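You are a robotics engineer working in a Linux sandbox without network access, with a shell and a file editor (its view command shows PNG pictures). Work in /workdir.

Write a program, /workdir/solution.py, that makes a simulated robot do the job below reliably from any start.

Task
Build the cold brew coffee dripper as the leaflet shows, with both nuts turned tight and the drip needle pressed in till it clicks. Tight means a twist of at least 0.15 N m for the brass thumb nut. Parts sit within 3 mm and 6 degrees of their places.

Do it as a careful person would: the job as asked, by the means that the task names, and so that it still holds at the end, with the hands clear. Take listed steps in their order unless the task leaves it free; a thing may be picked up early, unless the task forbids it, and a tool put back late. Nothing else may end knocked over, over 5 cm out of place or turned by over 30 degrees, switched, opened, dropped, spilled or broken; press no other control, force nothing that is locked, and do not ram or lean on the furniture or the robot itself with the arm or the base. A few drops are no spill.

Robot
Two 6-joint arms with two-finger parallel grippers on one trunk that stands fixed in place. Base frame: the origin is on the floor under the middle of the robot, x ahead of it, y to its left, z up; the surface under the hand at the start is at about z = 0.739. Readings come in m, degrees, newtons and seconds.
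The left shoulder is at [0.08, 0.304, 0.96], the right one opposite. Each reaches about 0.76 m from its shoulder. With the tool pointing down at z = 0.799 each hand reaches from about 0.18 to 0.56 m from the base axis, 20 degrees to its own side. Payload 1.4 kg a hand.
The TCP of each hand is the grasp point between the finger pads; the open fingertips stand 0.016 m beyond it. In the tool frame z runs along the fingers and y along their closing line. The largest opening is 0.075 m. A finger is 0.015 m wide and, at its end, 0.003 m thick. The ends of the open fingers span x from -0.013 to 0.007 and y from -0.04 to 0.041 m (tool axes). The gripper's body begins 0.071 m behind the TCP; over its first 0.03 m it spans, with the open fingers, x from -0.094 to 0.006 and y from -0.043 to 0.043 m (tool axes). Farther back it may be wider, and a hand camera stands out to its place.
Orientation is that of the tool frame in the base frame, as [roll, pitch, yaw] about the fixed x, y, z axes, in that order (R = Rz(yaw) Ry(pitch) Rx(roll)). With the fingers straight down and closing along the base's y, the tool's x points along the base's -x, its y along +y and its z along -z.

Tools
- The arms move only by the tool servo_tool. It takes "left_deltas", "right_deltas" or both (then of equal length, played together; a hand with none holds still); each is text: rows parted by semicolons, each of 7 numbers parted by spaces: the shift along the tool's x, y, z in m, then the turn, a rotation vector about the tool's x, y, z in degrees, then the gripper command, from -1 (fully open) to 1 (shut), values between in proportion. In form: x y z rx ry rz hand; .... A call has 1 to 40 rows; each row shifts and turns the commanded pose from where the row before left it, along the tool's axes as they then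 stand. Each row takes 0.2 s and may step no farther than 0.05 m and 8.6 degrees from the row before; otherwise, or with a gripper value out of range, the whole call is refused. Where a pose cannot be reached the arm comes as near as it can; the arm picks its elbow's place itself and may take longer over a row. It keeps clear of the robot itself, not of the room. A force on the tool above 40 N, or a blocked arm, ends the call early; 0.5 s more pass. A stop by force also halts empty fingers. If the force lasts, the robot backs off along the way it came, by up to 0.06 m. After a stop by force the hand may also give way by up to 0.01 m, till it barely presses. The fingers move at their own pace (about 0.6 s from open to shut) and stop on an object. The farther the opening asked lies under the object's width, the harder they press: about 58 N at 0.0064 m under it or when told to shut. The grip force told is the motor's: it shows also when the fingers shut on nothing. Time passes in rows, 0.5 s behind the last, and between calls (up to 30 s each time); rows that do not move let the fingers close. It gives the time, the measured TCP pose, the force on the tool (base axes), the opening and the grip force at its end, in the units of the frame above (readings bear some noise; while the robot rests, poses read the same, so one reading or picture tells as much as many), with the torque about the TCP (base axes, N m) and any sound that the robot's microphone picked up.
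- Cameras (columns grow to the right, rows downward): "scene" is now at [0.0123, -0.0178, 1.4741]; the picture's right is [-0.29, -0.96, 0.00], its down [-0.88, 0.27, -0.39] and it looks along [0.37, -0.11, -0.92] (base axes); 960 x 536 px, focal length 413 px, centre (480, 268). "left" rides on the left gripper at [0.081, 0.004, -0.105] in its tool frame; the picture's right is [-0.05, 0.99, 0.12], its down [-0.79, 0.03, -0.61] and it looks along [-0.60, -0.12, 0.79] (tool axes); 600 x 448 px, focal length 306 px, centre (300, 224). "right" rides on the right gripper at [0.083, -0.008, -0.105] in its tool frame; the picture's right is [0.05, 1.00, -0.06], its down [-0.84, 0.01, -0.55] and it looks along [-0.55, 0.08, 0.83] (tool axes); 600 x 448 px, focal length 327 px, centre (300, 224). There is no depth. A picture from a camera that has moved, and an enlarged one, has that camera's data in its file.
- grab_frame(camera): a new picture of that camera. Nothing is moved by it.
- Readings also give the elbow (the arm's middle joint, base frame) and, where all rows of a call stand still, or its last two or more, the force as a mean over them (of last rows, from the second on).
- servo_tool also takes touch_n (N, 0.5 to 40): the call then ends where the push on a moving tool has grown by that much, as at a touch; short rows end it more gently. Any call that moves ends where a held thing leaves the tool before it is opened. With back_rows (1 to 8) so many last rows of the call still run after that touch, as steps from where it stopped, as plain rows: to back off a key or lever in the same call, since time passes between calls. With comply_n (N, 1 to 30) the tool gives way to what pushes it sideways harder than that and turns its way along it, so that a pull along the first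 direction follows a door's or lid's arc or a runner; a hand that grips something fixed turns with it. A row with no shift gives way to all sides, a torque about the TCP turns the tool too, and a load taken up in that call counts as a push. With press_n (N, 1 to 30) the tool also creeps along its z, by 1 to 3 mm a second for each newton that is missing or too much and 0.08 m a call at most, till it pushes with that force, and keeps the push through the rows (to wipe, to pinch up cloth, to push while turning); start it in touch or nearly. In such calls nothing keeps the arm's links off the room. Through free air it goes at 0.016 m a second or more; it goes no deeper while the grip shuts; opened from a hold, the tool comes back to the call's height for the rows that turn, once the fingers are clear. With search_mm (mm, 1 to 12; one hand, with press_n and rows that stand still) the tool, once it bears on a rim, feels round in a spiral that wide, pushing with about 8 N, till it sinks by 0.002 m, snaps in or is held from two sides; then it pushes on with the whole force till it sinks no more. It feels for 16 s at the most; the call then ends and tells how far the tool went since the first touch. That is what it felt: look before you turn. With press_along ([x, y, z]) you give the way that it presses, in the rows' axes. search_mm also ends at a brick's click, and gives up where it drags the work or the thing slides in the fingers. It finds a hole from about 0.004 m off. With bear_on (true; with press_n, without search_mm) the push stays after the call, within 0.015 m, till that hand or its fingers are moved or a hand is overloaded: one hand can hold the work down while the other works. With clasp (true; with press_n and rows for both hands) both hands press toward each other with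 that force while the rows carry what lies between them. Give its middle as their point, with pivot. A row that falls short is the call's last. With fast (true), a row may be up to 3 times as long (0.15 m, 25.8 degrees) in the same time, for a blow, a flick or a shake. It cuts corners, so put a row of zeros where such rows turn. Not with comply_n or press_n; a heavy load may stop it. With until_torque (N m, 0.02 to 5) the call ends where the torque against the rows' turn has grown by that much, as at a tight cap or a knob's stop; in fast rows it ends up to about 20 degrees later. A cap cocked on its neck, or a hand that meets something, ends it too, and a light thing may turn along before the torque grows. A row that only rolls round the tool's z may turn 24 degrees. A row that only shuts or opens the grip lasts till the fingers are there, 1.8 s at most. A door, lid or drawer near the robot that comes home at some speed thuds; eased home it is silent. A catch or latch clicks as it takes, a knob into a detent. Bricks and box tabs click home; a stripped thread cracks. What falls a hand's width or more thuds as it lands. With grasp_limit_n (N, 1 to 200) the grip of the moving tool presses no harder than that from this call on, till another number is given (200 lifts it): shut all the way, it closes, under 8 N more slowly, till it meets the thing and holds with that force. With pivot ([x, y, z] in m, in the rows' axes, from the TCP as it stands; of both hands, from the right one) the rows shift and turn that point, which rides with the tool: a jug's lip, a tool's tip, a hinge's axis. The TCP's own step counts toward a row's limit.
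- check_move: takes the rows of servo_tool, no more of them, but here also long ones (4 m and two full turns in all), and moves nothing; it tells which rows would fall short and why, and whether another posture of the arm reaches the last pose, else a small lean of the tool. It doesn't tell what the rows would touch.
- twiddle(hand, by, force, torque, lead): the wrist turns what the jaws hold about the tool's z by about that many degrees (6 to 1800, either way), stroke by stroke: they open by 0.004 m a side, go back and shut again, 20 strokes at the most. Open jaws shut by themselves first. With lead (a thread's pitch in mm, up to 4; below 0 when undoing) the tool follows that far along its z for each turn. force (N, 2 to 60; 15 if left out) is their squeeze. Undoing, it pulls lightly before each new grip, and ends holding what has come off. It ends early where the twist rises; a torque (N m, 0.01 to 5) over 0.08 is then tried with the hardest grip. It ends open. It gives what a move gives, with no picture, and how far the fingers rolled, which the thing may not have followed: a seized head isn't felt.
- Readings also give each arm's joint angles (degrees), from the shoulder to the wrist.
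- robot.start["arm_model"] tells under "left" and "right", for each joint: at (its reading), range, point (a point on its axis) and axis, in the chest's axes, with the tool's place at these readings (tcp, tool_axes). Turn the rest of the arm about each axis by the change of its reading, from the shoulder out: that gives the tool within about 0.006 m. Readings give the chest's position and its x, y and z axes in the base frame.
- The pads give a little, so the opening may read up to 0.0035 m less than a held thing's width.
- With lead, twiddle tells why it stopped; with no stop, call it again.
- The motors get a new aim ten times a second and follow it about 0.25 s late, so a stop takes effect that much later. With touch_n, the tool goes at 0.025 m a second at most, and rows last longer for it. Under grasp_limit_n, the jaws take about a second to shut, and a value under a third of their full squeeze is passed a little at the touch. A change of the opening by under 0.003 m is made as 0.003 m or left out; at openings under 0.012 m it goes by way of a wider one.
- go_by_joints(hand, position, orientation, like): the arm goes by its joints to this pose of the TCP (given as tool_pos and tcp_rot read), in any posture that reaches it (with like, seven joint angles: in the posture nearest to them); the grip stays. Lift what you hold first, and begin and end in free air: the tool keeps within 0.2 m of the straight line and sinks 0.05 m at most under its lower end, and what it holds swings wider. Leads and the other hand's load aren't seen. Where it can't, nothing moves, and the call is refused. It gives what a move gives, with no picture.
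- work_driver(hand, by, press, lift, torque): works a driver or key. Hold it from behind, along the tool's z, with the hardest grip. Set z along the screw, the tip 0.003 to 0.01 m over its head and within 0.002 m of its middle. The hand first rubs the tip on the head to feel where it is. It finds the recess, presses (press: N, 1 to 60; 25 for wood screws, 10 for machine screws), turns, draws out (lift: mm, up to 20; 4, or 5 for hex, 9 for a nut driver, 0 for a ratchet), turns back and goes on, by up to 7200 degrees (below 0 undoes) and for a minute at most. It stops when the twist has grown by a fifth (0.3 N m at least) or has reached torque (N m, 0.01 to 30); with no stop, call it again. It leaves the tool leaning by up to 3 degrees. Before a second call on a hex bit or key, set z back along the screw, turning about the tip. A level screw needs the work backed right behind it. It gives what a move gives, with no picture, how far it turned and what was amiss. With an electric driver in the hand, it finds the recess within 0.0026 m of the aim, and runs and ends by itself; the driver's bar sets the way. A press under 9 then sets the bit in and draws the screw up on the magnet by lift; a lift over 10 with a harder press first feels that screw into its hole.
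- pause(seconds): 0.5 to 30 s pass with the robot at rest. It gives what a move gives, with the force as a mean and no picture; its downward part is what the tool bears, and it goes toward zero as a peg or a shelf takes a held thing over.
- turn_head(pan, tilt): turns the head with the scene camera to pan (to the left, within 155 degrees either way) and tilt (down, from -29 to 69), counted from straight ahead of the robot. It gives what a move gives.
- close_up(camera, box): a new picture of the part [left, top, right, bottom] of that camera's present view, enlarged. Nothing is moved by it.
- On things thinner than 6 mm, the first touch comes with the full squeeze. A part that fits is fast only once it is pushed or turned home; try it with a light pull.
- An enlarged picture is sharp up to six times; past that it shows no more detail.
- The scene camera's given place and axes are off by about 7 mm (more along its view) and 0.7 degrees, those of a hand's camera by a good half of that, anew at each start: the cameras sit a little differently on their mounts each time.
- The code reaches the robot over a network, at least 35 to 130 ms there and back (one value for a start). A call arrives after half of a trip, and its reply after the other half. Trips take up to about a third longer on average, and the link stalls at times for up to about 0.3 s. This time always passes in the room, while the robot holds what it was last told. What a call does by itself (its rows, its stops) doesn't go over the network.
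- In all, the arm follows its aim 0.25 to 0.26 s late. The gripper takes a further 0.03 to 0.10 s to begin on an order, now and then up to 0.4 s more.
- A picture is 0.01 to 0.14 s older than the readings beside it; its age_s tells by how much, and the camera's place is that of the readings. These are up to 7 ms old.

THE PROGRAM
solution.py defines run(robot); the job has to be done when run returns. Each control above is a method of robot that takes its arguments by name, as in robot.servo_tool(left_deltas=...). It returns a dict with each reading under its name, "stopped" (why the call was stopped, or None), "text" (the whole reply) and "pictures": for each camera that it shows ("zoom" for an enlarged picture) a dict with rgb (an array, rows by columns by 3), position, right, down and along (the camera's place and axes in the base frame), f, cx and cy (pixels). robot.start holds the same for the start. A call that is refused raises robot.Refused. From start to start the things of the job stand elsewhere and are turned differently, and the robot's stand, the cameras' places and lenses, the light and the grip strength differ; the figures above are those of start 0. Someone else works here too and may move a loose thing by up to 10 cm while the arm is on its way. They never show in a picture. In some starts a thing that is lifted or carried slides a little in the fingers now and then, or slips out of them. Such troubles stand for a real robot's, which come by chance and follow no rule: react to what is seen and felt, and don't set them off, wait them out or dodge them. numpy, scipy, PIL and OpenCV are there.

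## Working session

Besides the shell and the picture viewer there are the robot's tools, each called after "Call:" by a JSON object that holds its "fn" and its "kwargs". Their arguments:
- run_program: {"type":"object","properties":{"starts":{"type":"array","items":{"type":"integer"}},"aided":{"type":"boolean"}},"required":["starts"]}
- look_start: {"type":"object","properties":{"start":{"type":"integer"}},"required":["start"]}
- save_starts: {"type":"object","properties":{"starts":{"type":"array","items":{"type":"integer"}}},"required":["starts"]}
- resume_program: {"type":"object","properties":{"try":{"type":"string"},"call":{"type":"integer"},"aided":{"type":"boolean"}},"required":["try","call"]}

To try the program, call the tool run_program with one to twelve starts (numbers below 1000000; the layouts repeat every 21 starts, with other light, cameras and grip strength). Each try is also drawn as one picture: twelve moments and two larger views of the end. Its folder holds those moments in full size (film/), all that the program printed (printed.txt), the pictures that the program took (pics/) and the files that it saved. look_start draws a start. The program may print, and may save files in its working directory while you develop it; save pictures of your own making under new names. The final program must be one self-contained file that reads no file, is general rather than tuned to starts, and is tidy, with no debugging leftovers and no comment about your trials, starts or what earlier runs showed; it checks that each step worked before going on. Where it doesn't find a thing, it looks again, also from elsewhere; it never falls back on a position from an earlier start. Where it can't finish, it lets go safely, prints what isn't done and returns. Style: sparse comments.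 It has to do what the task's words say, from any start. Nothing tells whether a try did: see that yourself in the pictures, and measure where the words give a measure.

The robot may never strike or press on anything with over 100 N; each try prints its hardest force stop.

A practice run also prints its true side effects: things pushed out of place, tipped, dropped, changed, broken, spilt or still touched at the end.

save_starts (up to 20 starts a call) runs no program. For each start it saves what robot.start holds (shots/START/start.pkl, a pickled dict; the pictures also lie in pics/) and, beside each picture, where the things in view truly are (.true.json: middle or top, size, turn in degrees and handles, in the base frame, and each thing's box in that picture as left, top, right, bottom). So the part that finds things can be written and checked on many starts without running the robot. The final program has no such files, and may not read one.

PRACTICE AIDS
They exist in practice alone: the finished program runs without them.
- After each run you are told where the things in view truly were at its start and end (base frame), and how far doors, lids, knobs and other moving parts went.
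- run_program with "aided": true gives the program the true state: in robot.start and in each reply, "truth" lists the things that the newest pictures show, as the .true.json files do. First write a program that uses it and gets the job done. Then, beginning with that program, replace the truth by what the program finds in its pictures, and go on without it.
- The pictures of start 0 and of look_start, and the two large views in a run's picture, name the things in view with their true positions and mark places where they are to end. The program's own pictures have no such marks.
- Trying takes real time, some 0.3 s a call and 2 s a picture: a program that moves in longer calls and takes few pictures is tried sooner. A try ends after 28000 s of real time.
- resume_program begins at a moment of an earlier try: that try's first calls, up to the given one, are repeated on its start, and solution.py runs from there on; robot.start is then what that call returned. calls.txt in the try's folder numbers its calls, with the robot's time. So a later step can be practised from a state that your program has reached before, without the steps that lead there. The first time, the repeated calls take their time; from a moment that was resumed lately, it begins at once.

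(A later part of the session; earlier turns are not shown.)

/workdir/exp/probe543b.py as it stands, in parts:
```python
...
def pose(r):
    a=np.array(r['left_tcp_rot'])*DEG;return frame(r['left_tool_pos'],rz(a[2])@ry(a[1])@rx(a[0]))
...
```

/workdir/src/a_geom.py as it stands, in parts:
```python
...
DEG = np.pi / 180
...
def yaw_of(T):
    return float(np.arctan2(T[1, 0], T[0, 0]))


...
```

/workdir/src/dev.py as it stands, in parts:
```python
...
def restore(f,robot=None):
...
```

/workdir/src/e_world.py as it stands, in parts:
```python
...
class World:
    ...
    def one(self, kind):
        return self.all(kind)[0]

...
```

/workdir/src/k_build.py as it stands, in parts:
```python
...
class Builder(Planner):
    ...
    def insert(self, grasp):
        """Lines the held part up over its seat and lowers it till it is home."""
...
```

View /workdir/runs/061_start581/film.png

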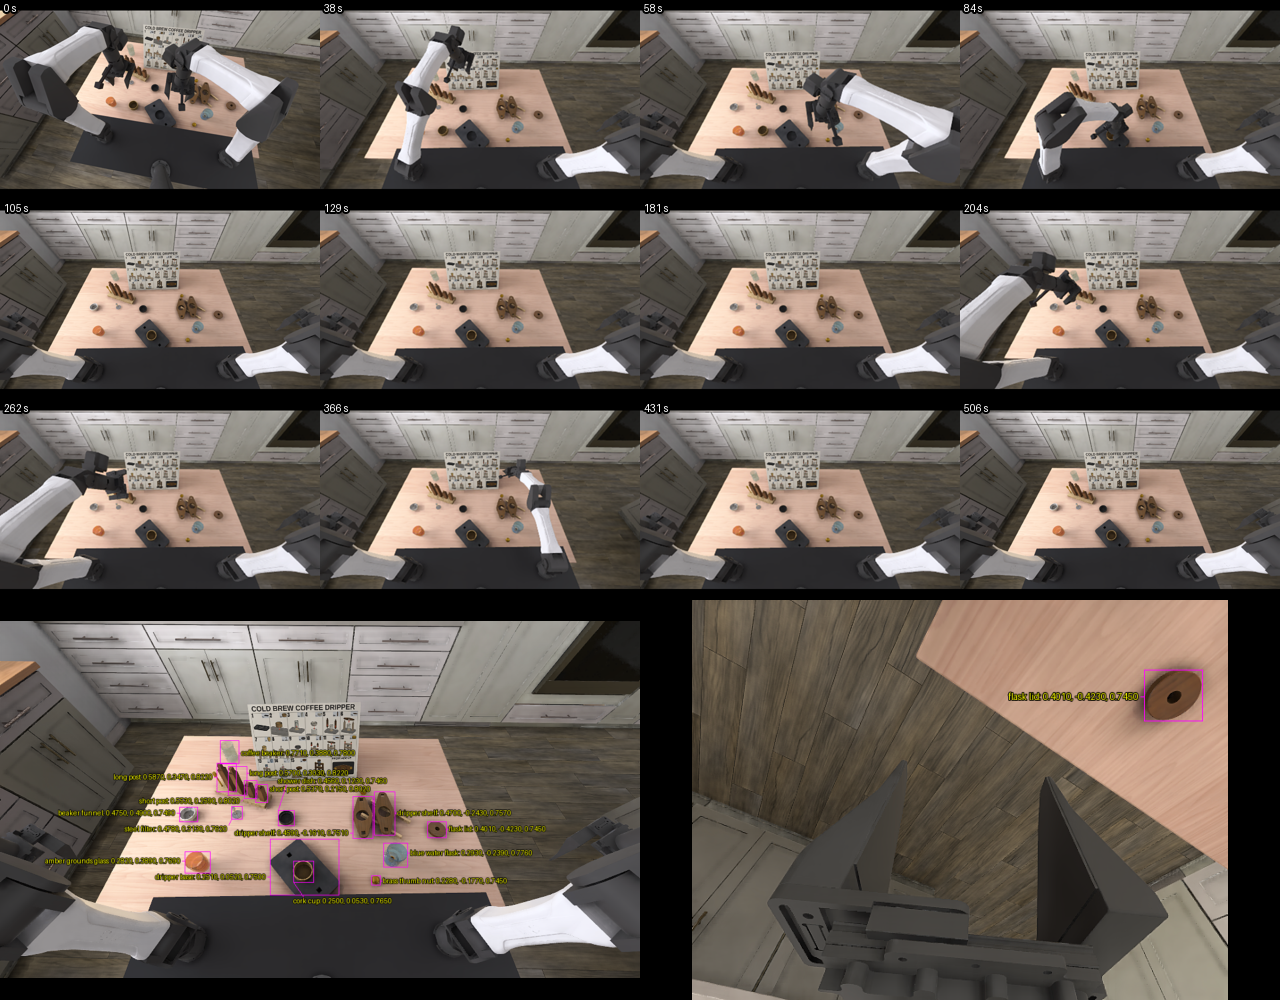

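```bash
cd /workdir && grep -v "sight\|review" runs/061_start581/say.txt | cut -c1-230 | sed -n 1,75p; ls runs/061_start581/state*; for d in runs/*_start{539,518,497,476,455,434,413,392,371,350,329}; do [ -f $d/say.txt ] && echo $d $(grep -m3 "plan beaker" $d/say.txt | cut -c1-120) $(grep -m1 "find beaker" $d/say.txt | cut -c1-80); done 2>/dev/null
```

```text
11/10/14 find base 1.12 (0.78 0.85 0.86 0.00) [240.  54.] 1.12 (0.78 0.85 0.86 0.00) [256.  70.]
11/10/17 find shelf 1.13 (0.79 1.00 0.90 0.00) [ 456. -218.] 1.12 (0.82 1.00 0.87 0.00) [ 444. -138.] 1.09 (0.80 1.00 0.90 0.00) [ 456. -218.] 0.91 (0.57 1.00 0.87 0.00) [ 444. -138.]
11/10/18 find shelf 1.12 (0.82 1.00 0.87 0.00) [ 448. -142.] 1.12 (0.82 1.00 0.88 0.00) [ 428. -138.] 0.92 (0.57 1.00 0.87 0.00) [ 448. -142.] 0.91 (0.57 1.00 0.87 0.00) [ 428. -138.]
11/10/19 find long 1.14 (0.84 0.46 0.90 0.00) [560. 322.] 1.07 (0.85 0.46 0.90 0.00) [565. 325.] 0.95 (0.84 0.59 0.88 0.39) [540. 274.] 0.86 (0.83 0.59 0.88 0.39) [545. 277.]
11/10/20 find long 0.95 (0.78 0.72 0.74 0.28) [528. 226.] 0.94 (0.84 0.59 0.88 0.40) [547. 271.] 0.93 (0.83 0.59 0.88 0.40) [548. 270.] 0.92 (0.79 0.63 0.89 0.36) [536. 266.]
11/10/21 find short 1.17 (0.84 0.97 0.90 0.00) [548. 270.] 1.14 (0.80 1.00 0.90 0.00) [528. 226.] 1.06 (0.82 0.97 0.90 0.00) [563. 278.] 1.04 (0.79 1.00 0.90 0.00) [542. 232.]
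11/10/22 find short 1.22 (0.94 0.45 0.93 0.00) [572. 354.] 1.15 (0.82 1.00 0.90 0.00) [528. 226.] 1.15 (0.95 0.45 0.92 0.00) [587. 364.] 1.06 (0.80 1.00 0.90 0.00) [542. 232.]
11/10/22 find rack 0.98 (0.71 0.61 0.59 0.00) [561. 312.] 0.81 (0.53 0.64 0.59 0.00) [565. 332.]
11/10/23 find rest 0.97 (0.75 0.39 0.59 0.00) [ 451. -229.] 0.89 (0.64 0.42 0.59 0.00) [ 439. -245.]
11/10/23 find rest 0.69 (0.46 0.37 0.59 0.00) [ 455. -225.] 0.69 (0.41 0.49 0.59 0.00) [ 439. -241.] 0.64 (0.36 0.51 0.59 0.00) [ 427. -257.] 0.61 (0.34 0.43 0.59 0.00) [ 423. -229.]
11/10/24 find rest 0.72 (0.47 0.41 0.59 0.00) [ 455. -225.] 0.68 (0.39 0.48 0.59 0.00) [ 439. -237.] 0.58 (0.30 0.55 0.59 0.00) [ 423. -253.] 0.56 (0.32 0.37 0.59 0.00) [ 467. -245.]
11/10/25 find rest 0.97 (0.76 0.37 0.59 0.00) [ 451. -229.] 0.90 (0.64 0.42 0.59 0.00) [ 439. -245.]
11/10/25 find needle 0.91 (0.58 1.00 0.73 0.00) [533. 230.] 0.90 (0.58 1.00 0.70 0.00) [515. 222.] 0.89 (0.56 1.00 0.70 0.00) [525. 226.] 0.87 (0.95 0.16 0.72 0.00) [605. 410.]
11/10/25 find needle
11/10/25 find lid 1.17 (0.84 1.00 0.90 0.00) [ 400. -410.] 0.78 (0.55 1.00 0.48 0.00) [276. 238.]
11/10/25 find dish 1.10 (0.76 1.00 0.88 0.00) [452. 134.] 0.77 (0.46 1.00 0.63 0.00) [436. 142.] 0.77 (0.44 1.00 0.67 0.00) [440. 122.] 0.42 (0.45 0.04 0.50 0.00) [212. -30.]
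11/10/26 find cup 1.11 (0.77 1.00 0.91 0.00) [284. 246.] 0.74 (0.48 1.00 0.54 0.00) [284. 414.]
11/10/26 find funnel 1.18 (0.84 1.00 0.83 0.00) [464. 502.] 0.85 (0.55 1.00 0.61 0.00) [ 300. -238.]
11/10/26 find amber 1.03 (0.68 1.00 0.93 0.00) [272. 394.] 0.72 (0.37 1.00 0.72 0.00) [264. 378.]
11/10/27 find flask 0.96 (0.61 1.00 0.93 0.00) [ 280. -218.] 0.96 (0.61 1.00 0.93 0.00) [ 292. -234.] 0.69 (0.34 1.00 0.80 0.00) [ 308. -246.] 0.67 (0.43 1.00 0.49 0.00) [ 800. -110.]
11/10/27 find filter 1.14 (0.81 1.00 0.76 0.00) [456. 310.] 1.14 (0.81 1.00 0.76 0.00) [464. 318.]
11/10/27 find nut 1.15 (0.88 1.00 0.87 0.00) [ 568. -170.] 1.15 (0.88 1.00 0.86 0.00) [ 224. -170.]
11/10/27 find nut 1.15 (0.88 1.00 0.86 0.00) [ 224. -170.] 1.14 (0.87 1.00 0.77 0.00) [696. -94.]
11/10/28 find beaker 0.83 (0.49 1.00 0.83 0.00) [ 804. -110.] 0.81 (0.46 1.00 0.87 0.00) [ 768. -106.] 0.77 (0.42 0.81 0.86 0.00) [752. -34.] 0.76 (0.42 1.00 0.84 0.00) [ 796. -130.]
13/30/41 find long 1.04 (0.95 0.51 0.92 0.41) [536. 218.] 0.98 (0.85 0.59 0.83 0.34) [524. 222.] 0.97 (0.93 0.59 0.84 0.33) [530. 219.] 0.94 (0.95 0.51 0.93 0.41) [542. 215.]
13/30/41 find needle 0.39 (0.90 0.16 0.21 0.05) [589. 396.] 0.32 (0.48 0.21 0.10 0.00) [555. 390.] -0.30 (0.00 0.00 0.00 0.05) [583. 328.]
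13/30/41 find needle
13/30/41 find beaker 0.77 (0.59 0.20 0.74 0.00) [ 796. -558.] 0.75 (0.40 0.94 0.74 0.00) [ 860. -542.] 0.72 (0.37 0.56 0.86 0.00) [ 848. -558.] 0.70 (0.50 0.21 0.76 0.00) [ 812. -558.]
15/34/46 find needle 0.37 (0.61 0.05 0.21 0.00) [562. 401.] -0.30 (0.00 0.00 0.00 0.05) [588. 333.]
15/34/46 find needle
15/34/46 find beaker 0.96 (0.62 1.00 0.90 0.00) [ 860. -190.] 0.89 (0.55 0.99 0.92 0.00) [ 836. -158.]
17/38/50 find needle
17/38/50 find needle
19/41/53 find needle
19/41/53 find needle
22/48/59 find needle 0.52 (0.55 0.11 0.48 0.00) [544. 192.]
22/48/59 find needle
24/51/62 find needle
24/51/62 find needle
26/54/65 find needle 0.65 (0.46 0.42 0.47 0.00) [546. 188.] 0.48 (0.69 0.11 0.24 0.00) [522. 186.] 0.46 (0.46 0.21 0.48 0.00) [546. 198.] -0.27 (0.00 0.00 0.00 0.00) [552. 218.]
26/54/65 find needle
28/58/68 find needle
28/58/68 find needle
29/62/71 find needle 0.91 (0.93 0.26 0.64 0.11) [604. 394.] 0.88 (0.94 0.16 0.72 0.05) [612. 400.] 0.88 (0.87 0.26 0.64 0.11) [598. 390.] 0.86 (0.92 0.16 0.71 0.00) [614. 406.]
29/62/71 == checkpoint 0 s 1.0199 table 0.7358 real 71 cpu 22 {'servo_tool': 39, 'turn_head': 1, 'pause': 1, 'grab_frame': 6, 'close_up': 4}
29/62/71    truth s 1.025 [0.251, 0.052, 0.75] 41
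29/62/72 plan cup 1.6 left [-19. 20. 134. 26. -0. -26.] lean 0 0 home
34/70/79    settle [-0.72 -0.6 -0.54] 0.269 [0. 0. 0. 0. 0. 0.]
35/72/81  gap 59.4 61.2 [0.03 -1.12 0.68]
43/80/95   lined up [1.02 0.57 17.4 ] 0.219
46/82/99   lined up [0.65 0.32 19.24] 0.385
47/84/102   down 10.5 [-0.31 0.98 11.18] [-2.4 3.5 2. ]
48/86/104   down 3.5 [-0.59 0.97 3.35] [1.3 0.1 1.5]
49/87/107   down -1.5 [-0.71 1.31 -0.06] [3.1 -3. 8.4]
53/90/111   seated True [-0.29 0.56 0.03] 0.153
53/90/111 == checkpoint 1 s 1.0236 table 0.7355 real 111 cpu 24 {'servo_tool': 70, 'turn_head': 1, 'pause': 1, 'grab_frame': 6, 'close_up': 10}
53/90/111    truth s 1.025 [0.251, 0.052, 0.75] 41 cup [-0.  1.] [11.7 43.9] t0;
53/90/111 plan beaker inf
53/90/111 plan beaker inf
53/90/118 drag beaker 1
53/90/118 SETBACK Astray('the beaker is out of reach')
64/105/138 find beaker 0.83 (0.49 1.00 0.86 0.00) [ 804. -122.] 0.83 (0.52 1.00 0.88 0.00) [778. -91.] lying 0.83 (0.58 1.00 0.88 0.00) [794. -91.] lying 0.82 (0.51 1.00 0.88 0.00) [794. -91.] lying
66/114/147 find beaker 0.95 (0.64 1.00 0.90 0.00) [ 867. -144.] lying 0.94 (0.59 1.00 0.90 0.00) [ 860. -170.] 0.92 (0.61 0.87 0.91 0.00) [ 819. -195.] lying 0.92 (0.58 0.95 0.86 0.00) [ 828. -214.]
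74/129/160    truth s 1.025 [0.251, 0.052, 0.75] 41 cup [-0.  1.] [11.7 43.9] t0;
74/129/160   sway
74/129/160 plan beaker inf
74/129/160 plan beaker inf
74/129/173 plan beaker inf
74/129/186 drag beaker 1
74/129/186 SETBACK Astray('the beaker is out of reach')
84/157/213 find beaker 0.84 (0.52 1.00 0.89 0.00) [774. -91.] lying 0.83 (0.58 1.00 0.90 0.00) [774. -91.] lying 0.82 (0.51 1.00 0.88 0.00) [806. -95.] lying 0.82 (0.47 1.00 0.87 0.00) [ 804. -122.]
86/165/220 find beaker 0.83 (0.66 0.19 0.76 0.00) [ 852. -174.] 0.79 (0.56 0.33 0.86 0.00) [ 843. -125.] lying 0.78 (0.71 0.19 0.80 0.00) [ 867. -156.] lying 0.77 (0.71 0.18 0.78 0.00) [ 879. -168.] lying
88/170/226 find beaker 0.92 (0.58 1.00 0.91 0.00) [ 860. -246.] 0.92 (0.58 1.00 0.92 0.00) [ 860. -230.] 0.87 (0.56 1.00 0.92 0.00) [ 828. -269.] lying 0.86 (0.55 0.97 0.93 0.00) [ 812. -181.] lying
92/181/235    truth s 1.025 [0.251, 0.052, 0.75] 41 cup [-0.  1.] [11.7 43.9] t0;
92/181/235   sway
runs/061_start581/state_29.pkl
runs/061_start581/state_53.pkl
runs/052_start497 53/109/136 plan beaker 7.7 left [10. 79. 36. 5. -16. -9.] lean 61 61 home 11/10/39 find beaker 0.98 (0.64 1.00 0.85) [772. 374.] 0.75 (0.41 1.00 0.72) [80
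runs/051_start476 50/102/142 plan beaker 9.17 left [14. 85. 22. 13. -33. -18.] lean 65 65 home 85/162/218 plan beaker inf 85/162/219 plan beaker inf 11/10/52 find beaker 0.91 (0.57 1.00 0.79) [756. 386.] 0.76 (0.41 1.00 0.74) [74
runs/050_start455 53/96/123 plan beaker 7.83 left [14. 80. 32. 8. -33. -18.] lean 65 65 home 11/10/35 find beaker 0.93 (0.59 1.00 0.86) [740. 378.] 0.76 (0.41 1.00 0.82) [72
```

```bash
cd /workdir && cat src/f_find.py
```

```text
from e_world import *


# ---------------------------------------------------------------- finding things

WORK_AREA = np.array([(0.16, -0.85), (0.86, 0.85)])
SYMMETRY = {'base': np.pi, 'shelf': np.pi, 'rack': np.pi, 'rest': np.pi, 'long': np.pi / 2, 'short': np.pi / 2,
            'leaflet': 2 * np.pi}
# Brightness, redness and blueness, as logarithms, and how far they stray.
WALNUT = ((4.13, 0.36, -0.42), (0.33, 0.07, 0.14))
BRASS = ((4.5, 0.33, -0.88), (0.33, 0.1, 0.25))
PINE = ((4.75, 0.2, -0.31), (0.4, 0.07, 0.11))
HUES = {
    'base': ((4.23, 0.0, 0.01), (0.25, 0.06, 0.08)), 'dish': ((3.75, 0.03, -0.02), (0.45, 0.09, 0.1)),
    'cup': ((4.3, 0.28, -0.39), (0.6, 0.08, 0.14)), 'beaker': ((4.97, 0.03, -0.2), (0.22, 0.055, 0.08)),
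    'funnel': ((4.95, 0.04, -0.06), (0.5, 0.06, 0.08)), 'filter': ((4.88, 0.04, -0.05), (0.28, 0.06, 0.08)),
    'amber': ((4.53, 0.44, -0.64), (0.26, 0.12, 0.33)), 'flask': ((4.75, -0.1, 0.01), (0.24, 0.1, 0.12)),
    'shelf': ((4.36, 0.31, -0.32), (0.22, 0.07, 0.11)), 'lid': ((4.38, 0.32, -0.29), (0.26, 0.07, 0.11)),
    'leaflet': ((5.25, 0.05, -0.08), (0.27, 0.08, 0.09)),
    'long': WALNUT, 'short': WALNUT, 'nut': BRASS, 'needle': BRASS, 'rack': PINE, 'rest': PINE,
}
TABLE_HUE, TABLE_STRAY = (5.07, 0.155, -0.27), (0.25, 0.03, 0.05)
# The share of the table's departure from its usual colour that is due to light and camera.
CAST = (0.7, 0.55, 0.35)
# Where parts are stored, and how many mm their foot is over the table there.
STORED = {'long': ('rack', 6), 'short': ('rack', 18.8), 'needle': ('rack', 4.7), 'shelf': ('rest', 16)}
SEARCH_ORDER = ('base', 'leaflet', 'shelf', 'long', 'short', 'rack', 'rest', 'needle', 'lid', 'dish', 'cup', 'funnel',
                'amber', 'flask', 'filter', 'nut', 'beaker')
GLASS = ('beaker', 'amber', 'flask')
LOOKALIKE = {'dish': 'funnel', 'funnel': 'dish'}
CLARITY = {'beaker': 0.75, 'amber': 0.72, 'flask': 0.75, 'funnel': 0.8, 'dish': 0.88}
LEAST_MARK = {'beaker': 0.85, 'flask': 0.88, 'amber': 0.9, 'rest': 0.7, 'rack': 0.85}


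def grid_over(area, step):
    x, y = np.meshgrid(*[np.arange(a, b + step / 2, step) for a, b in np.transpose(area)])
    return np.c_[x.ravel(), y.ravel(), np.zeros(x.size)]


def around(p, reach):
    return np.array([p[:2] - reach, p[:2] + reach])


def evenly(rows, count):
    return rows[np.linspace(0, len(rows) - 1, min(count, len(rows))).astype(int)]


def turns(stance, period, step):
    return [frame(R=rz(a)) @ stance for a in np.linspace(0, period, int(np.ceil(period / step)), endpoint=False)]


def best_run(rows):
    """The sum, row, start and end of the stretch that adds up to most."""
    sums = rows.cumsum(1)
    gains = sums - np.minimum.accumulate(sums, 1)
    row, end = np.unravel_index(gains.argmax(), gains.shape)
    return gains[row, end], row, sums[row, :end + 1].argmin(), end


def toppled(kind, size):
    """The ways in which a part can lie on its side."""
    shape, stances = SHAPES[kind], []
    hull = ConvexHull(shape.corners[:, ::2].round(5))
    for (nx, nz, offset), ends in zip(hull.equations, hull.points[hull.simplices, 1]):
        if nx > 0.9 and np.ptp(ends) > 10 * MM and abs(shape.skin[:, 2].mean() - ends.mean()) < np.ptp(ends) / 2 + 4 * MM:
            R = ry(np.arctan2(nx, -nz))
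            stances.append(frame(-size * (R @ shape.middle * (1, 1, 0) + UP * offset), R))
    return stances if shape.height > shape.radius else []


def propped(kind, size):
    """The ways in which a part can lean on the edge of another thing."""
    shape = SHAPES[kind]
    swings = ry(np.array((20, 42, 64, 138, 160) if shape.height < 1.4 * shape.radius else (25, 70, 110)) * DEG)
    return [frame(-size * (R @ shape.middle * (1, 1, 0) + UP * np.min(shape.corners @ R[2])), R) for R in swings]


class Finder:
    """Searches one picture for things on the table."""

    def __init__(self, world, picture):
        self.world, self.picture, self.maps, self.lenient = world, picture, {}, False
        if world.table_edges is None:
            self.find_table()
        ground = self.table_hues()
        self.bare = self.density(picture.hues - ground, (0, 0, 0), TABLE_STRAY)
        glare = np.clip((ground[..., :1] - 5.25) / 0.15, 0, 1) * np.float32((0, 1, 1))
        self.hues = picture.hues - np.float32(CAST) * (1 - glare) * (ground - np.float32(TABLE_HUE))

    def find_table(self):
        """Its sides and far edge are the nearest straight lines across which the picture darkens strongly."""
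        back, found = inv(self.world.camera(self.picture)), []
        for yaw in np.arange(-14, 14.1, 0.5) * DEG:
            total, edges = 0.0, []
            for turn, stretch in ((np.pi / 2, (-0.7, -0.3)), (-np.pi / 2, (0.3, 0.7)), (0, (-0.5, 0.5))):
                out, far = heading(yaw + turn), np.arange(0.35 if turn else 0.85, 1.1, 0.004)
                P = far[:, None, None] * out + np.linspace(*stretch, 40)[:, None] * np.cross(UP, out) + UP * self.world.table
                light = self.lookup(self.picture.hues, apply(back, P))[..., 0]
                drop = np.clip(light[:-3] - light[3:], -0.4, 0.4).mean(1)
                total += drop.max()
                edges.append((*out[:2], -far[np.argmax(drop >= 0.65 * drop.max()) + 2]))
            found.append((total, edges))
        self.world.table_edges = np.array(max(found)[1])

    def table_hues(self):
        """The table's own colour, which changes smoothly over the picture."""
        world, picture = self.world, self.picture
        hues = cv2.resize(picture.hues, (96, 48), interpolation=cv2.INTER_AREA)
        u, v = np.meshgrid(np.arange(96) + 0.5, np.arange(48) + 0.5)
        rays, C = picture.ray(np.c_[u.ravel() / 96, v.ravel() / 48] * picture.size), world.camera(picture)
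        P = rays * ((world.table - C[2, 3]) / np.minimum(rays @ C[2, :3], -1e-3))[:, None]
        spots = apply(C, P)
        free = (world.inside_table(spots) > 0.015) & (spots[:, 0] > 0.2) & unhidden(P, world.blockers(picture))
        free = free.reshape(48, 96) | (free.sum() < 30)
        middle = smooth = np.median(hues[free], 0)
        for wide in (2.0, 1.0, 0.6):
            weight = free * np.exp(-0.5 * np.sum(((hues - smooth) / TABLE_STRAY / wide) ** 2, 2))
            blurred = cv2.GaussianBlur(np.dstack([(hues - middle) * weight[..., None], weight]), (0, 0), 6)
            smooth = middle + blurred[..., :3] / (blurred[..., 3:] + 1e-4)
        return cv2.resize(smooth.astype(np.float32), picture.hues.shape[1::-1])

    def lookup(self, image, P):
        cell = (self.picture.project(P) / 2 + 0.5).astype(np.int32)
        return image[np.clip(cell[..., 1], 0, image.shape[0] - 1), np.clip(cell[..., 0], 0, image.shape[1] - 1)]

    @staticmethod
    def density(hues, hue, stray):
        off = cv2.transform(hues, np.c_[np.eye(3), -np.array(hue)] / np.array(stray)[:, None])
        return np.exp(cv2.transform(off * off, np.full((1, 3), -0.5)))

    def likeness(self, kind):
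        if kind not in self.maps:
            own = self.density(self.hues, *HUES[kind])
            rival = self.density(self.hues, *HUES[LOOKALIKE[kind]]) if kind in LOOKALIKE else 0
            self.maps[kind] = own / (own + 3 * self.bare + 0.4 * rival + 0.03)
        return self.maps[kind]

    def uncovered(self, thing):
        """Where in the picture neither another known thing nor the robot lies."""
        world, picture = self.world, self.picture
        back, free = inv(world.camera(picture)), np.ones(picture.hues.shape[:2], np.uint8)
        others = [(t.shape, t.place()) for t in world.known([thing]) if t.kind != STORED.get(thing.kind, '-')[0]]
        for shape, T in others + [(PLINTH, np.eye(4))]:
            for piece in shape.pieces:
                corners = apply(back @ T, piece.corners)
                if corners[:, 2].min() > 0.02:
                    hull = cv2.convexHull((picture.project(corners) / 2).round().astype(np.int32))
                    cv2.polylines(cv2.fillConvexPoly(free, hull, 0), [hull], True, 0, 2)
        for ball in moved_balls(back, np.vstack([arm.balls() for arm in world.arms.values()])):
            if ball[2] > 2.5 * ball[3]:
                cv2.circle(free, (picture.project(ball[:3]) / 2).astype(int).tolist(), int(0.6 * picture.f * ball[3] / ball[2]), 0, -1)
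        return free.astype(bool)

    def candidates(self, thing, stances, area, step):
        """Poses at which colours and edges roughly agree with the thing, the best first."""
        world, picture, shape = self.world, self.picture, thing.shape
        C = world.camera(picture)
        back, size = inv(C), scaled(world.size_of(thing.kind))
        likeness = (self.likeness(thing.kind) - 0.25 * (HUES[thing.kind] is not PINE)) * self.free
        spots = grid_over(area, step) + UP * world.table
        spots = spots[world.inside_table(spots) > 0.005]
        probes = evenly(shape.middle + 0.85 * (shape.skin - shape.middle), 24)
        seen = apply(back, spots).astype(np.float32)
        rows = []
        for s, stance in enumerate(stances):
            offsets = (apply(stance @ size, probes) @ back[:3, :3].T).astype(np.float32)
            k = np.flatnonzero(picture.shows(seen + back[:3, :3] @ stance[:3, 3]))
            k = k[self.lookup(likeness, seen[k, None] + offsets[2::4]).mean(1) > 0]
            tint = self.lookup(likeness, seen[k, None] + offsets).mean(1)
            rows.append(np.c_[k, np.full(len(k), s), tint][tint > 0.02])
        rows = np.vstack(rows)
        rows = rows[np.argsort(-rows[:, 2])[:12000]]
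        k, s = rows[:, :2].astype(int).T
        cells = np.unique(np.c_[s, np.round(spots[k, :2] / 0.12)], axis=0, return_inverse=True)[1].ravel()
        scores = 0.3 * rows[:, 2]
        for cell in np.unique(cells):
            members = np.flatnonzero(cells == cell)
            stance, at = stances[s[members[0]]] @ size, seen[k[members]]
            eye = apply(np.linalg.inv(shifted(stance, spots[k[members]].mean(0))), C[:3, 3])
            edges = evenly(shape.edges(eye), 170)
            edges = edges[~shape.hides(edges[:, :3], eye)]
            offsets = apply(stance, edges[:, :3]) @ back[:3, :3].T
            P = at.mean(0) + offsets
            along = picture.project(P + 1e-4 * edges[:, 3:] @ (back @ stance)[:3, :3].T) - picture.project(P)
            level = int(np.clip(np.round(np.log2(0.6 * step * picture.f / at[0, 2])), 0, 4))
            P = at[:, None] + offsets.astype(np.float32)
            strength = picture.strength(picture.project(P), along[:, ::-1] * (1, -1), level) - 0.2
            shown = picture.shows(P) * self.lookup(self.free, P) / max(len(edges), 1)
            scores[members] = (scores[members] + np.sum(strength * shown, 1)) / (0.4 + 0.6 * shown.sum(1))
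        middles = spots[k] + np.array([apply(T @ size, shape.middle) for T in stances])[s]
        scores -= thing.remoteness(middles) / 2
        while len(scores) and scores.max() > 0:
            best = np.argmax(scores)
            yield shifted(stances[s[best]], spots[k[best]])
            scores[np.linalg.norm(middles - middles[best], axis=1) < max(2.5 * step, min(0.6 * shape.radius, 0.018))] = -1

    def upright(self, kind, stored=False):
        stance = frame(UP * STORED[kind][1] * MM * (1 if kind == 'shelf' else self.world.scale)) if stored else frame()
        return turns(stance, SYMMETRY[kind], 7 * MM / (SHAPES[kind].radius + 0.015)) if kind in SYMMETRY else [stance]

    def lying(self, thing):
        stances = toppled(thing.kind, self.world.scale) if thing.astray else []
        if self.lenient and thing.fell_from is not None:
            stances += propped(thing.kind, self.world.scale)
        return [turns(T, 2 * np.pi, 7 * MM / (thing.shape.reach + 0.015) / norm(T[:2, 2])) for T in stances]

    def mark(self, thing):
        """Fits the thing. Edges and colour count for it where nothing else explains them, and a wrong colour against it."""
        fit = self.world.fit([self.picture], [thing])
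        A = fit.model(fit.x)[0, 0]
        support = np.concatenate([[]] + [t.support[self.lookup(self.free, apply(A, t.edges[:, :3]))] for t in fit.traces])
        P = apply(A, thing.shape.middle + 0.9 * (evenly(thing.shape.skin, 150) - thing.shape.middle))
        inside, free = self.picture.shows(P), self.lookup(self.free, P)
        likeness = np.full(len(P), 0.6) if HUES[thing.kind] is PINE else self.lookup(self.likeness(thing.kind), P)
        tint, fit.shown = likeness[inside & free].sum() / (np.sum(inside & free) + 1), np.mean(inside & free)
        wrong = np.mean(inside & ~free & (likeness < 0.1) & unhidden(P, fit.views[0][1])) * (thing.kind not in GLASS)
        fit.marks = support.sum() / (len(support) + 1e-9), fit.shown, tint, wrong  # DEV
        return support.sum() / (len(support) + 6) + 0.5 * (min(tint, 0.7) - wrong) - 0.6 * max(0, 0.45 - fit.shown), fit

    def lay(self, thing, T, sigma):
        """Lays the thing so that it keeps its place in the picture, whatever is learnt about the camera later."""
        def place(x):
            moved = world.camera(self.picture, x) @ back
            eye, spot = apply(moved, [camera[:3, 3], middle])
            spot += (spot - eye) * (middle[2] + x[TABLE] - world.table - spot[2]) / (spot - eye)[2]
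            return np.r_[spot[:2], yaw_of(moved)]

        thing.lay(T, sigma)
        world, camera, middle = self.world, self.world.camera(self.picture), thing.middle
        back = inv(camera)
        world.belief.tie(thing.own[[0, 1, 5]], place, world.bearing_on(self.picture))

    def readings(self, thing, T, sigma):
        """The poses for which a rough match at T may stand, each with its spread and its handicap."""
        world, lying = self.world, T[2, 2] < 0.5
        if thing.kind in ('long', 'short'):
            rack, ray = world.one('rack'), apply(T, thing.shape.middle) - world.camera(self.picture)[:3, 3]
            for height in (rack.shape.height if lying else STORED[thing.kind][1] * MM, 0):
                foot = apply(T, thing.shape.corners * world.scale)[:, 2].min()
                T = shifted(T, ray * (world.table + height * world.scale - foot) / ray[2])
                racked = not lying if rack.lost else rack.is_under(apply(T, thing.shape.middle))
                yield T, sigma, 0.08 * (racked != bool(height)) + 0.03 * lying
        else:
            yield T, sigma, 0.03 * (T[2, 2] < 0.95)
        if thing.kind == 'shelf' or T[2, 2] < 0.95:
            yield T, sigma + spread(2, 3, 6, 0), 0.04 + 0.06 * (thing.kind != 'shelf')

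    def rate(self, thing, T, sigma, handicap):
        self.lay(thing, T, sigma)
        mark, fit = self.mark(thing)
        handicap += thing.remoteness(thing.middle) + 0.04 * min(thing.misses_at(thing.pose(self.world.outcome(fit))), 3)
        return mark - handicap, fit, T, sigma

    def find(self, thing, *families, area=WORK_AREA, step=4 * MM):
        """Lays the thing where and in the stance in which the picture shows it best and gives its mark, or has it lost."""
        thing.local, self.free = None, self.uncovered(thing)
        rated, least = [(0.0, None, None, None)], LEAST_MARK.get(thing.kind, 1.0) - 0.12 * self.lenient
        for stances in families:
            sigma = spread(0.6 * step / MM, 0.8 if thing.kind == 'shelf' else 0.2, 2 * (thing.kind == 'needle'), 4 * (len(stances) > 1))
            for k, T in zip(range(10 if self.lenient else 4), self.candidates(thing, stances, area, step)):
                rated += [self.rate(thing, *reading) for reading in self.readings(thing, T, sigma)]
                if k and max(r[0] for r in rated) > least + 0.1:
                    break
            if max(r[0] for r in rated) > least + 0.1 * thing.astray:
                break
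        mark, fit, T, sigma = max(rated, key=lambda r: r[0])
        note('find', thing.kind, *['%.2f (%.2f %.2f %.2f %.2f) %s%s' % (m, *f.marks, (P[:2, 3] * 1000).round(), ' lying' * bool(P[2, 2] < .5)) for m, f, P, _ in sorted(rated[1:], key=lambda r: -r[0])[:4]])  # DEV
        thing.marks = (mark, *fit.marks) if fit else (0, 0, 0, 0)  # DEV
        if mark < least:
            thing.local = None
            return 0
        self.lay(thing, T, sigma)
        if thing.kind in FITTINGS:
            T = self.world.camera(self.picture) @ fit.model(fit.x)[0, 0]
            self.lay(thing, frame((*T[:2, 3], self.world.table), rz(yaw_of(T))), spread(2, 0, 0, 1))
        else:
            self.world.accept(fit)
        return mark

    def find_leaflet(self, leaflet):
        """Its foot is the straight line where paper begins, and it reaches as far aside as the paper over that line."""
        world, back, found = self.world, inv(self.world.camera(self.picture)), []
        aside, far = np.arange(-0.7, 0.7, 0.005)[:, None], np.arange(0.45, 1, 0.003)[:, None, None]
        for yaw in np.arange(-30, 30.1, 0.5) * DEG:
            P = far * heading(yaw) + aside * heading(yaw + np.pi / 2) + UP * world.table
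            paper = self.lookup(self.likeness('leaflet'), apply(back, P))
            onset = (paper[3:-1] + paper[4:] - paper[:-4] - paper[1:-3]) / 2 * (world.inside_table(P[2:-2]) > 0.04)
            gain, row, _, _ = best_run((onset - 0.2) * (1.7 - far[2:-2, 0]) ** 2)
            found.append((gain, yaw, P[row + 2]))
        gain, yaw, foot = max(found)
        sheet = foot + np.linspace(0.01, 0.16, 30)[:, None, None] * (rz(yaw) @ ry(30 * DEG) @ UP)
        paper = np.percentile(self.lookup(self.likeness('leaflet'), apply(back, sheet)), [70], axis=0)
        _, _, a, b = best_run(paper - 0.45)
        self.dbg = round(gain), sorted([round(g) for g, _, F in found if abs(F[140, 0] - foot[140, 0]) > 0.1] + [0])[-1]  # DEV
        if gain > 20:
            world.own_sizes['leaflet'] = np.clip(norm(foot[b] - foot[a]) / 0.44, 0.85, 1.15)
            self.lay(leaflet, frame((foot[a] + foot[b]) / 2, rz(yaw)), np.zeros(6))

    def find_base(self, base):
        """The base also tells the size of all parts. If it was moved, it keeps its ends."""
        first = np.eye(4) if base.last is None else frame(R=rz(yaw_of(base.last) - np.pi / 2))
        if self.find(base, [first @ T for T in self.upright('base')], step=8 * MM):
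            self.world.accept(self.world.fit([self.picture], [base]))

    def stored(self, *kinds):
        """Where loose things of these kinds stand off the table."""
        spots = [t.position for t in self.world.loose() if t.kind in kinds and t.pose()[2, 2] > 0.5]
        return np.array([p * (1, 1, 0) for p in spots if p[2] > self.world.table + 3 * MM])

    def find_rack(self, rack):
        spots = self.stored('long', 'short')
        if len(spots) > 1:
            way = np.linalg.svd(spots - spots.mean(0))[2][0]
            stances = [frame(R=rz(np.arctan2(way[1], way[0]) + a * DEG)) for a in (-1, 1)]
            self.find(rack, stances, area=around(spots.mean(0), 0.05))
        elif rack.last is not None:
            self.find(rack, self.upright('rack'), area=around(rack.last[:3, 3], 0.12), step=6 * MM)

    def find_rest(self, rest):
        def mark_at(size):
            self.world.own_sizes['rest'] = size
            return self.find(rest, self.upright('rest'), area=around(spots.mean(0), 0.09))

        spots = self.stored('shelf')
        if len(spots):
            mark_at(max((0.95, 1.0, 1.05), key=mark_at))

    def find_needle(self, needle):
        rack = self.world.one('rack')
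        if rack.lost or not self.find(needle, self.upright('needle', True), area=around(rack.position, 0.12), step=2 * MM):
            self.find(needle, *self.lying(needle), step=3 * MM)

    def find_shelf(self, shelf):
        if self.lenient:
            askew = [frame(UP * 0.011, rx(a * DEG)) for a in (-18, 0, 18)]
            self.find(shelf, [T for stance in askew for T in turns(stance, np.pi, 5 * DEG)], step=6 * MM)
        else:
            self.find_part(shelf)

    def find_part(self, thing):
        families = [self.upright(thing.kind, stored) for stored in dict.fromkeys([thing.kind in STORED, False])]
        self.find(thing, *families, *self.lying(thing))

    def find_lost(self, lenient=False, kinds=SEARCH_ORDER):
        self.lenient = lenient
        for thing in sorted(self.world.all(*kinds), key=lambda t: SEARCH_ORDER.index(t.kind)):
            if thing.local is None:
                getattr(self, 'find_' + thing.kind, self.find_part)(thing)

    def review(self):
        """Looks for what is lost, what no longer shows where it was and what may have been taken for something else."""
        gone, mistaken = [], {HUES[t.kind] for t in self.world.things if t.lost and len(t.misses) > 1}
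        for thing in [t for t in self.world.loose() if t.kind != 'leaflet']:
            self.free = self.uncovered(thing)
            mark, fit = self.mark(thing)
            note('review', thing.kind, mark, fit.shown)  # DEV
            gone += [thing] * bool(fit.shown > 0.5 and (mark < LEAST_MARK.get(thing.kind, 1.0) - 0.2 or HUES[thing.kind] in mistaken))
        for thing in gone:
            thing.lose()
        self.find_lost()
        for thing in gone:
            if thing.lost:
                thing.lay(thing.last, spread(2, 0, 0, 1))
```

```bash
cd /workdir && cat exp/replay.py; cat tools/env.sh; ls runs/061_start581/pics | head -30; ls exp tools
```

```text
"""Replays a run's log to the program (no robot): valid while the program asks the same calls."""
import sys; sys.path.insert(0,'/workdir/src')
from k_build import *
import dev,pickle,glob,json
class End(BaseException): pass
class Replay:
    class Refused(Exception): pass
    def __init__(s,d,n,stop):
        s.L={};s.n=n;s.stop=stop;f=open(d+'/log.pkl','rb')
        files=[p for p in sorted(glob.glob(d+'/pics/*.png'),key=lambda p:int(p.split('/')[-1].split('_')[0]))]
        s.meta=[(p,json.load(open(p[:-3]+'json'))) for p in files]
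        while True:
            try: n,name,kw,r=pickle.load(f)
            except EOFError: break
            s.L[n]=(name,kw,r)
        s.zoom=dict(zip([n for n in sorted(s.L)[::-1] if s.L[n][0]=='close_up'],[f for f in files[::-1] if f.endswith('zoom.png')]))
    def get(s,n):
        name,kw,r=s.L[n]
        for c,p in r['pictures'].items():
            f=s.zoom[n] if n in s.zoom else min((m for m in s.meta if m[0].endswith(c+'.png')),key=lambda m:(abs(m[1]['cx']-p['cx'])+abs(m[1]['f']-p['f'])+1e3*norm(np.subtract(m[1]['position'],p['position']))>.3,abs(int(m[0].split('/')[-1].split('_')[0])-n*1.2)))[0]
            p['rgb']=cv2.imread(f)[...,::-1].copy();p['file']=f
        return r
    def __getattr__(s,name):
        def call(**kw):
            s.n+=1
            if s.n>s.stop: raise End
            assert s.L[s.n][0]==name,(s.n,name,s.L[s.n][0])
            return s.get(s.n)
        return call
def upto(d,n,stop):
    dev.OUT=sys.stdout;dev.checkpoint=lambda j:None
    job=dev.restore(f'{d}/state_{n}.pkl',Replay(d,n,stop))
    try:
        for _ in range(17): job.do_step()
    except End: pass
    return job
export OMP_NUM_THREADS=1 OPENBLAS_NUM_THREADS=1
000_left.json
000_left.png
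000_right.json
000_right.png
000_scene.json
000_scene.png
006_scene.json
006_scene.png
007_zoom.json
007_zoom.png
008_zoom.json
008_zoom.png
009_zoom.json
009_zoom.png
010_zoom.json
010_zoom.png
011_zoom.json
011_zoom.png
012_zoom.json
012_zoom.png
015_left.json
015_left.png
017_left.json
017_left.png
020_left.json
020_left.png
022_left.json
022_left.png
026_right.json
026_right.png
exp:
__pycache__
att.py
blk.py
c_shapes_old.py
cal0.pkl
cal0.py
cal1.py
cal2.py
cal3.py
cal4.py
cal5.py
cal6.py
calrun.py
cl.py
clean_053.py
clean_056.py
clean_060.py
cmp.py
col.py
collect.py
det.py
det2.py
det3.py
detall.py
drift.py
drop.py
fallback_035.py
feas.py
fing.py
ghost.py
grab.py
jl.py
leaf.py
leaf2.py
leaf3.py
lib0.py
main.py
mkw.py
mock.py
mos.py
nb.py
nutbias.py
nutcollect.py
nutfit.py
nutstat.py
nutt.py
nutvar.py
nutzoom.py
nz.py
ov0.py
probe543.py
probe543b.py
prof.py
prof2.py
rd.py
reach.py
rect.py
replay.py
res.py
rp1.py
selfa.py
selfb.py
selfc.py
selfd.py
selfe.py
selff.py
show.py
slips.py
stiff.py
stiff2.py
strokestat.py
sv.py
sv2.py
svr.py
t.py
t2.py
top.py
tr.py
tser.py
txt.py
why.py

tools:
build.py
col_105.pkl
col_106.pkl
col_107.pkl
col_108.pkl
col_109.pkl
col_110.pkl
col_111.pkl
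col_112.pkl
col_113.pkl
col_114.pkl
col_115.pkl
col_116.pkl
col_117.pkl
col_118.pkl
col_119.pkl
col_120.pkl
col_121.pkl
col_122.pkl
col_123.pkl
col_124.pkl
col_125.pkl
ed.py
env.sh
k0.py
l.sh
lay.py
layouts.pkl
mont.py
old
ov.py
pp.py
s.sh
sb.sh
track.py
track2.py
world_0.pkl
world_1.pkl
world_10.pkl
world_11.pkl
world_12.pkl
world_13.pkl
world_14.pkl
world_15.pkl
world_16.pkl
world_17.pkl
world_18.pkl
world_19.pkl
world_2.pkl
world_20.pkl
world_3.pkl
world_4.pkl
world_5.pkl
world_6.pkl
world_7.pkl
world_8.pkl
world_9.pkl
```

```bash
cd /workdir && . tools/env.sh && cat exp/leaf3.py; grep -n "leaflet" src/*.py | grep -v "^src/f_find" | cut -c1-220; cat > exp/t.py <<'E'
import sys; sys.path.insert(0,'/workdir/src')
from k_build import *
import dev
job=dev.restore('runs/061_start581/state_29.pkl')
w=job.world;l=w.one('leaflet')
print(l.lost, None if l.lost else (l.position, yaw_of(l.pose())/DEG), w.own_sizes, w.table_edges)
print(w.one('beaker').lost, w.one('beaker').position)
E
python exp/t.py
```

```text
import sys; sys.path[:0]=['/workdir/exp','/workdir/tools']
from replay import *
from mont import mont
I=[];dev.OUT=open('/dev/null','w')
fs=sorted(glob.glob('/tmp/mos/*.pkl'),key=lambda f:int(f[9:-4])%21)
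for f in [f'/tmp/mos/{a}.pkl' for a in sys.argv[1:]] or fs:
    w,p=pickle.load(open(f,'rb'));w.table_edges=None;F=Finder(w,p);l=w.one('leaflet');F.find_leaflet(l);st=int(f[9:-4])
    print(st%21,st,None if l.lost else (l.position[:2].round(3),round(yaw_of(l.pose())/DEG)),'%.2f'%w.own_sizes['leaflet'],w.table_edges[2,1].round(2),w.table_edges[:,2],getattr(F,'dbg',''))
    im=p.rgb.copy();B=inv(w.camera(p))
    if not l.lost: cv2.polylines(im,[p.project(apply(B@l.place(),np.array([(156,226,274),(156,-226,274),(-2,-226,0),(-2,226,0)])*MM)).astype(np.int32)],True,(0,255,0),6)
    for e in w.table_edges:
        n=np.r_[e[:2],0];P=-e[2]*n+np.outer(np.linspace(-1,1,50),np.cross(UP,n))+UP*w.table;P=apply(B,P);cv2.polylines(im,[p.project(P[P[:,2]>.1]).astype(np.int32)],False,(255,0,0),5)
    k=(640 if sys.argv[1:] else 400)/im.shape[1];im=cv2.resize(im,None,fx=k,fy=k,interpolation=cv2.INTER_AREA);cv2.putText(im,str(st),(5,20),0,.7,(0,0,255),2);I.append(im)
mont(I,'pics/a.png',2 if sys.argv[1:] else 4)
src/c_shapes.py:283:    'leaflet': Shape(Solid([(x, y, z) for y in (-226, 226) for x, z in ((-2, 0), (156, 274), (175, 0))])),
src/e_world.py:261:         'short', 'nut', 'nut', 'flask', 'needle', 'lid', 'rack', 'rest', 'leaflet']
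src/e_world.py:262:FITTINGS = ('rack', 'rest', 'leaflet')
src/e_world.py:276:        self.table_edges, self.own_sizes = None, {'leaflet': 1.0, 'rest': 1.0}
src/g_plan.py:13:# The leaflet's steps, in mm: the part, its place along the base, the height of its foot over the base's foot, how far
False (array([0.64, 0.24, 0.74]), 0.31556127028732417) {'leaflet': np.float64(1.15), 'rest': 0.95} [[ 0.01  1.   -0.68]
 [-0.01 -1.   -0.56]
 [ 1.   -0.01 -0.89]]
False [ 0.87 -0.2   0.74]
```

View /workdir/runs/061_start581/pics/006_scene.png

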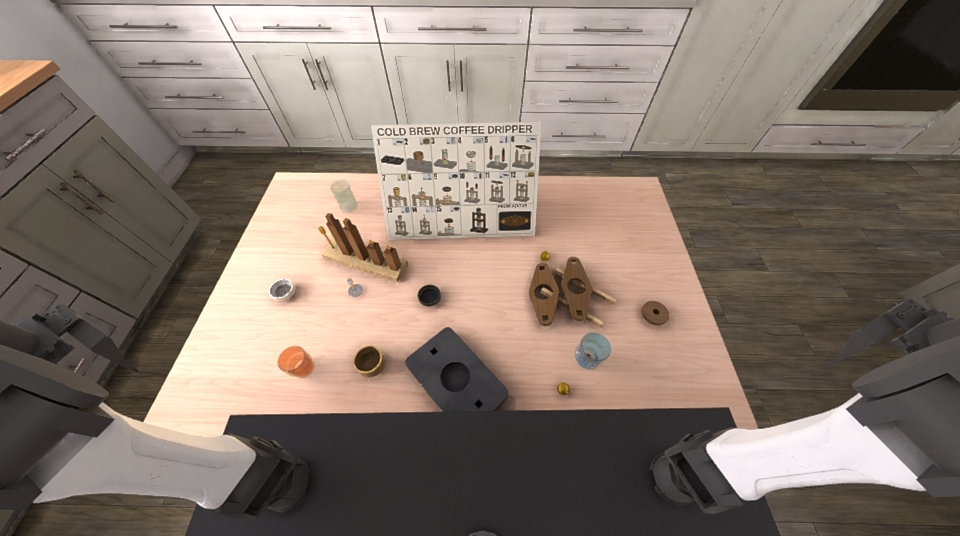

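```bash
cd /workdir && . tools/env.sh && cat exp/mos.py; ls /tmp/mos | wc -l; ls /tmp/mos | tr '\n' ' '; du -sh /tmp/mos; df -h /tmp | tail -1; ls -d runs/0{45,46,47,48,49,5?,60}_* | wc -l
```

```text
"""Caches the first mosaic and the world after the base was found."""
import sys; sys.path[:0]=['/workdir/exp','/workdir/tools']
import det
from replay import *
class Got(BaseException): pass
def one(d):
    st=int(d.split('start')[1]);dev.OUT=open('/dev/null','w')
    def stop(F,l):
        for a in F.world.arms.values(): a.__dict__.pop('call',None)
        for k in ('tones','hues','pyramid'): F.picture.__dict__.pop(k,None)
        pickle.dump((F.world,F.picture),open(f'/tmp/mos/{st}.pkl','wb'));raise Got
    Finder.find_leaflet=stop
    try:
        if 100<st<200: det.survey(d,False)
        else:
            R=Replay(d,0,11);R.start=R.get(0);Builder(R).survey()
    except Got: return st
    except BaseException as e: return (st,repr(e))
if __name__=='__main__':
    ds={d.split('start')[1]:d for d in sorted(glob.glob('runs/01[012]_start1*')+[f[:-8] for f in glob.glob('runs/0[3-9]?_start*/log.pkl')])}
    import os
    print([one(d) for k,d in ds.items() if not os.path.exists(f'/tmp/mos/{k}.pkl')])
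36
105.pkl 106.pkl 107.pkl 108.pkl 109.pkl 110.pkl 111.pkl 112.pkl 113.pkl 114.pkl 115.pkl 116.pkl 117.pkl 118.pkl 119.pkl 120.pkl 121.pkl 122.pkl 123.pkl 124.pkl 125.pkl 211.pkl 220.pkl 223.pkl 224.pkl 226.pkl 229.pkl 3.pkl 319.pkl 320.pkl 321.pkl 323.pkl 420.pkl 422.pkl 423.pkl 429.pkl 326M	/tmp/mos
/dev/vda        252G   24G   58G  30% /
103
```

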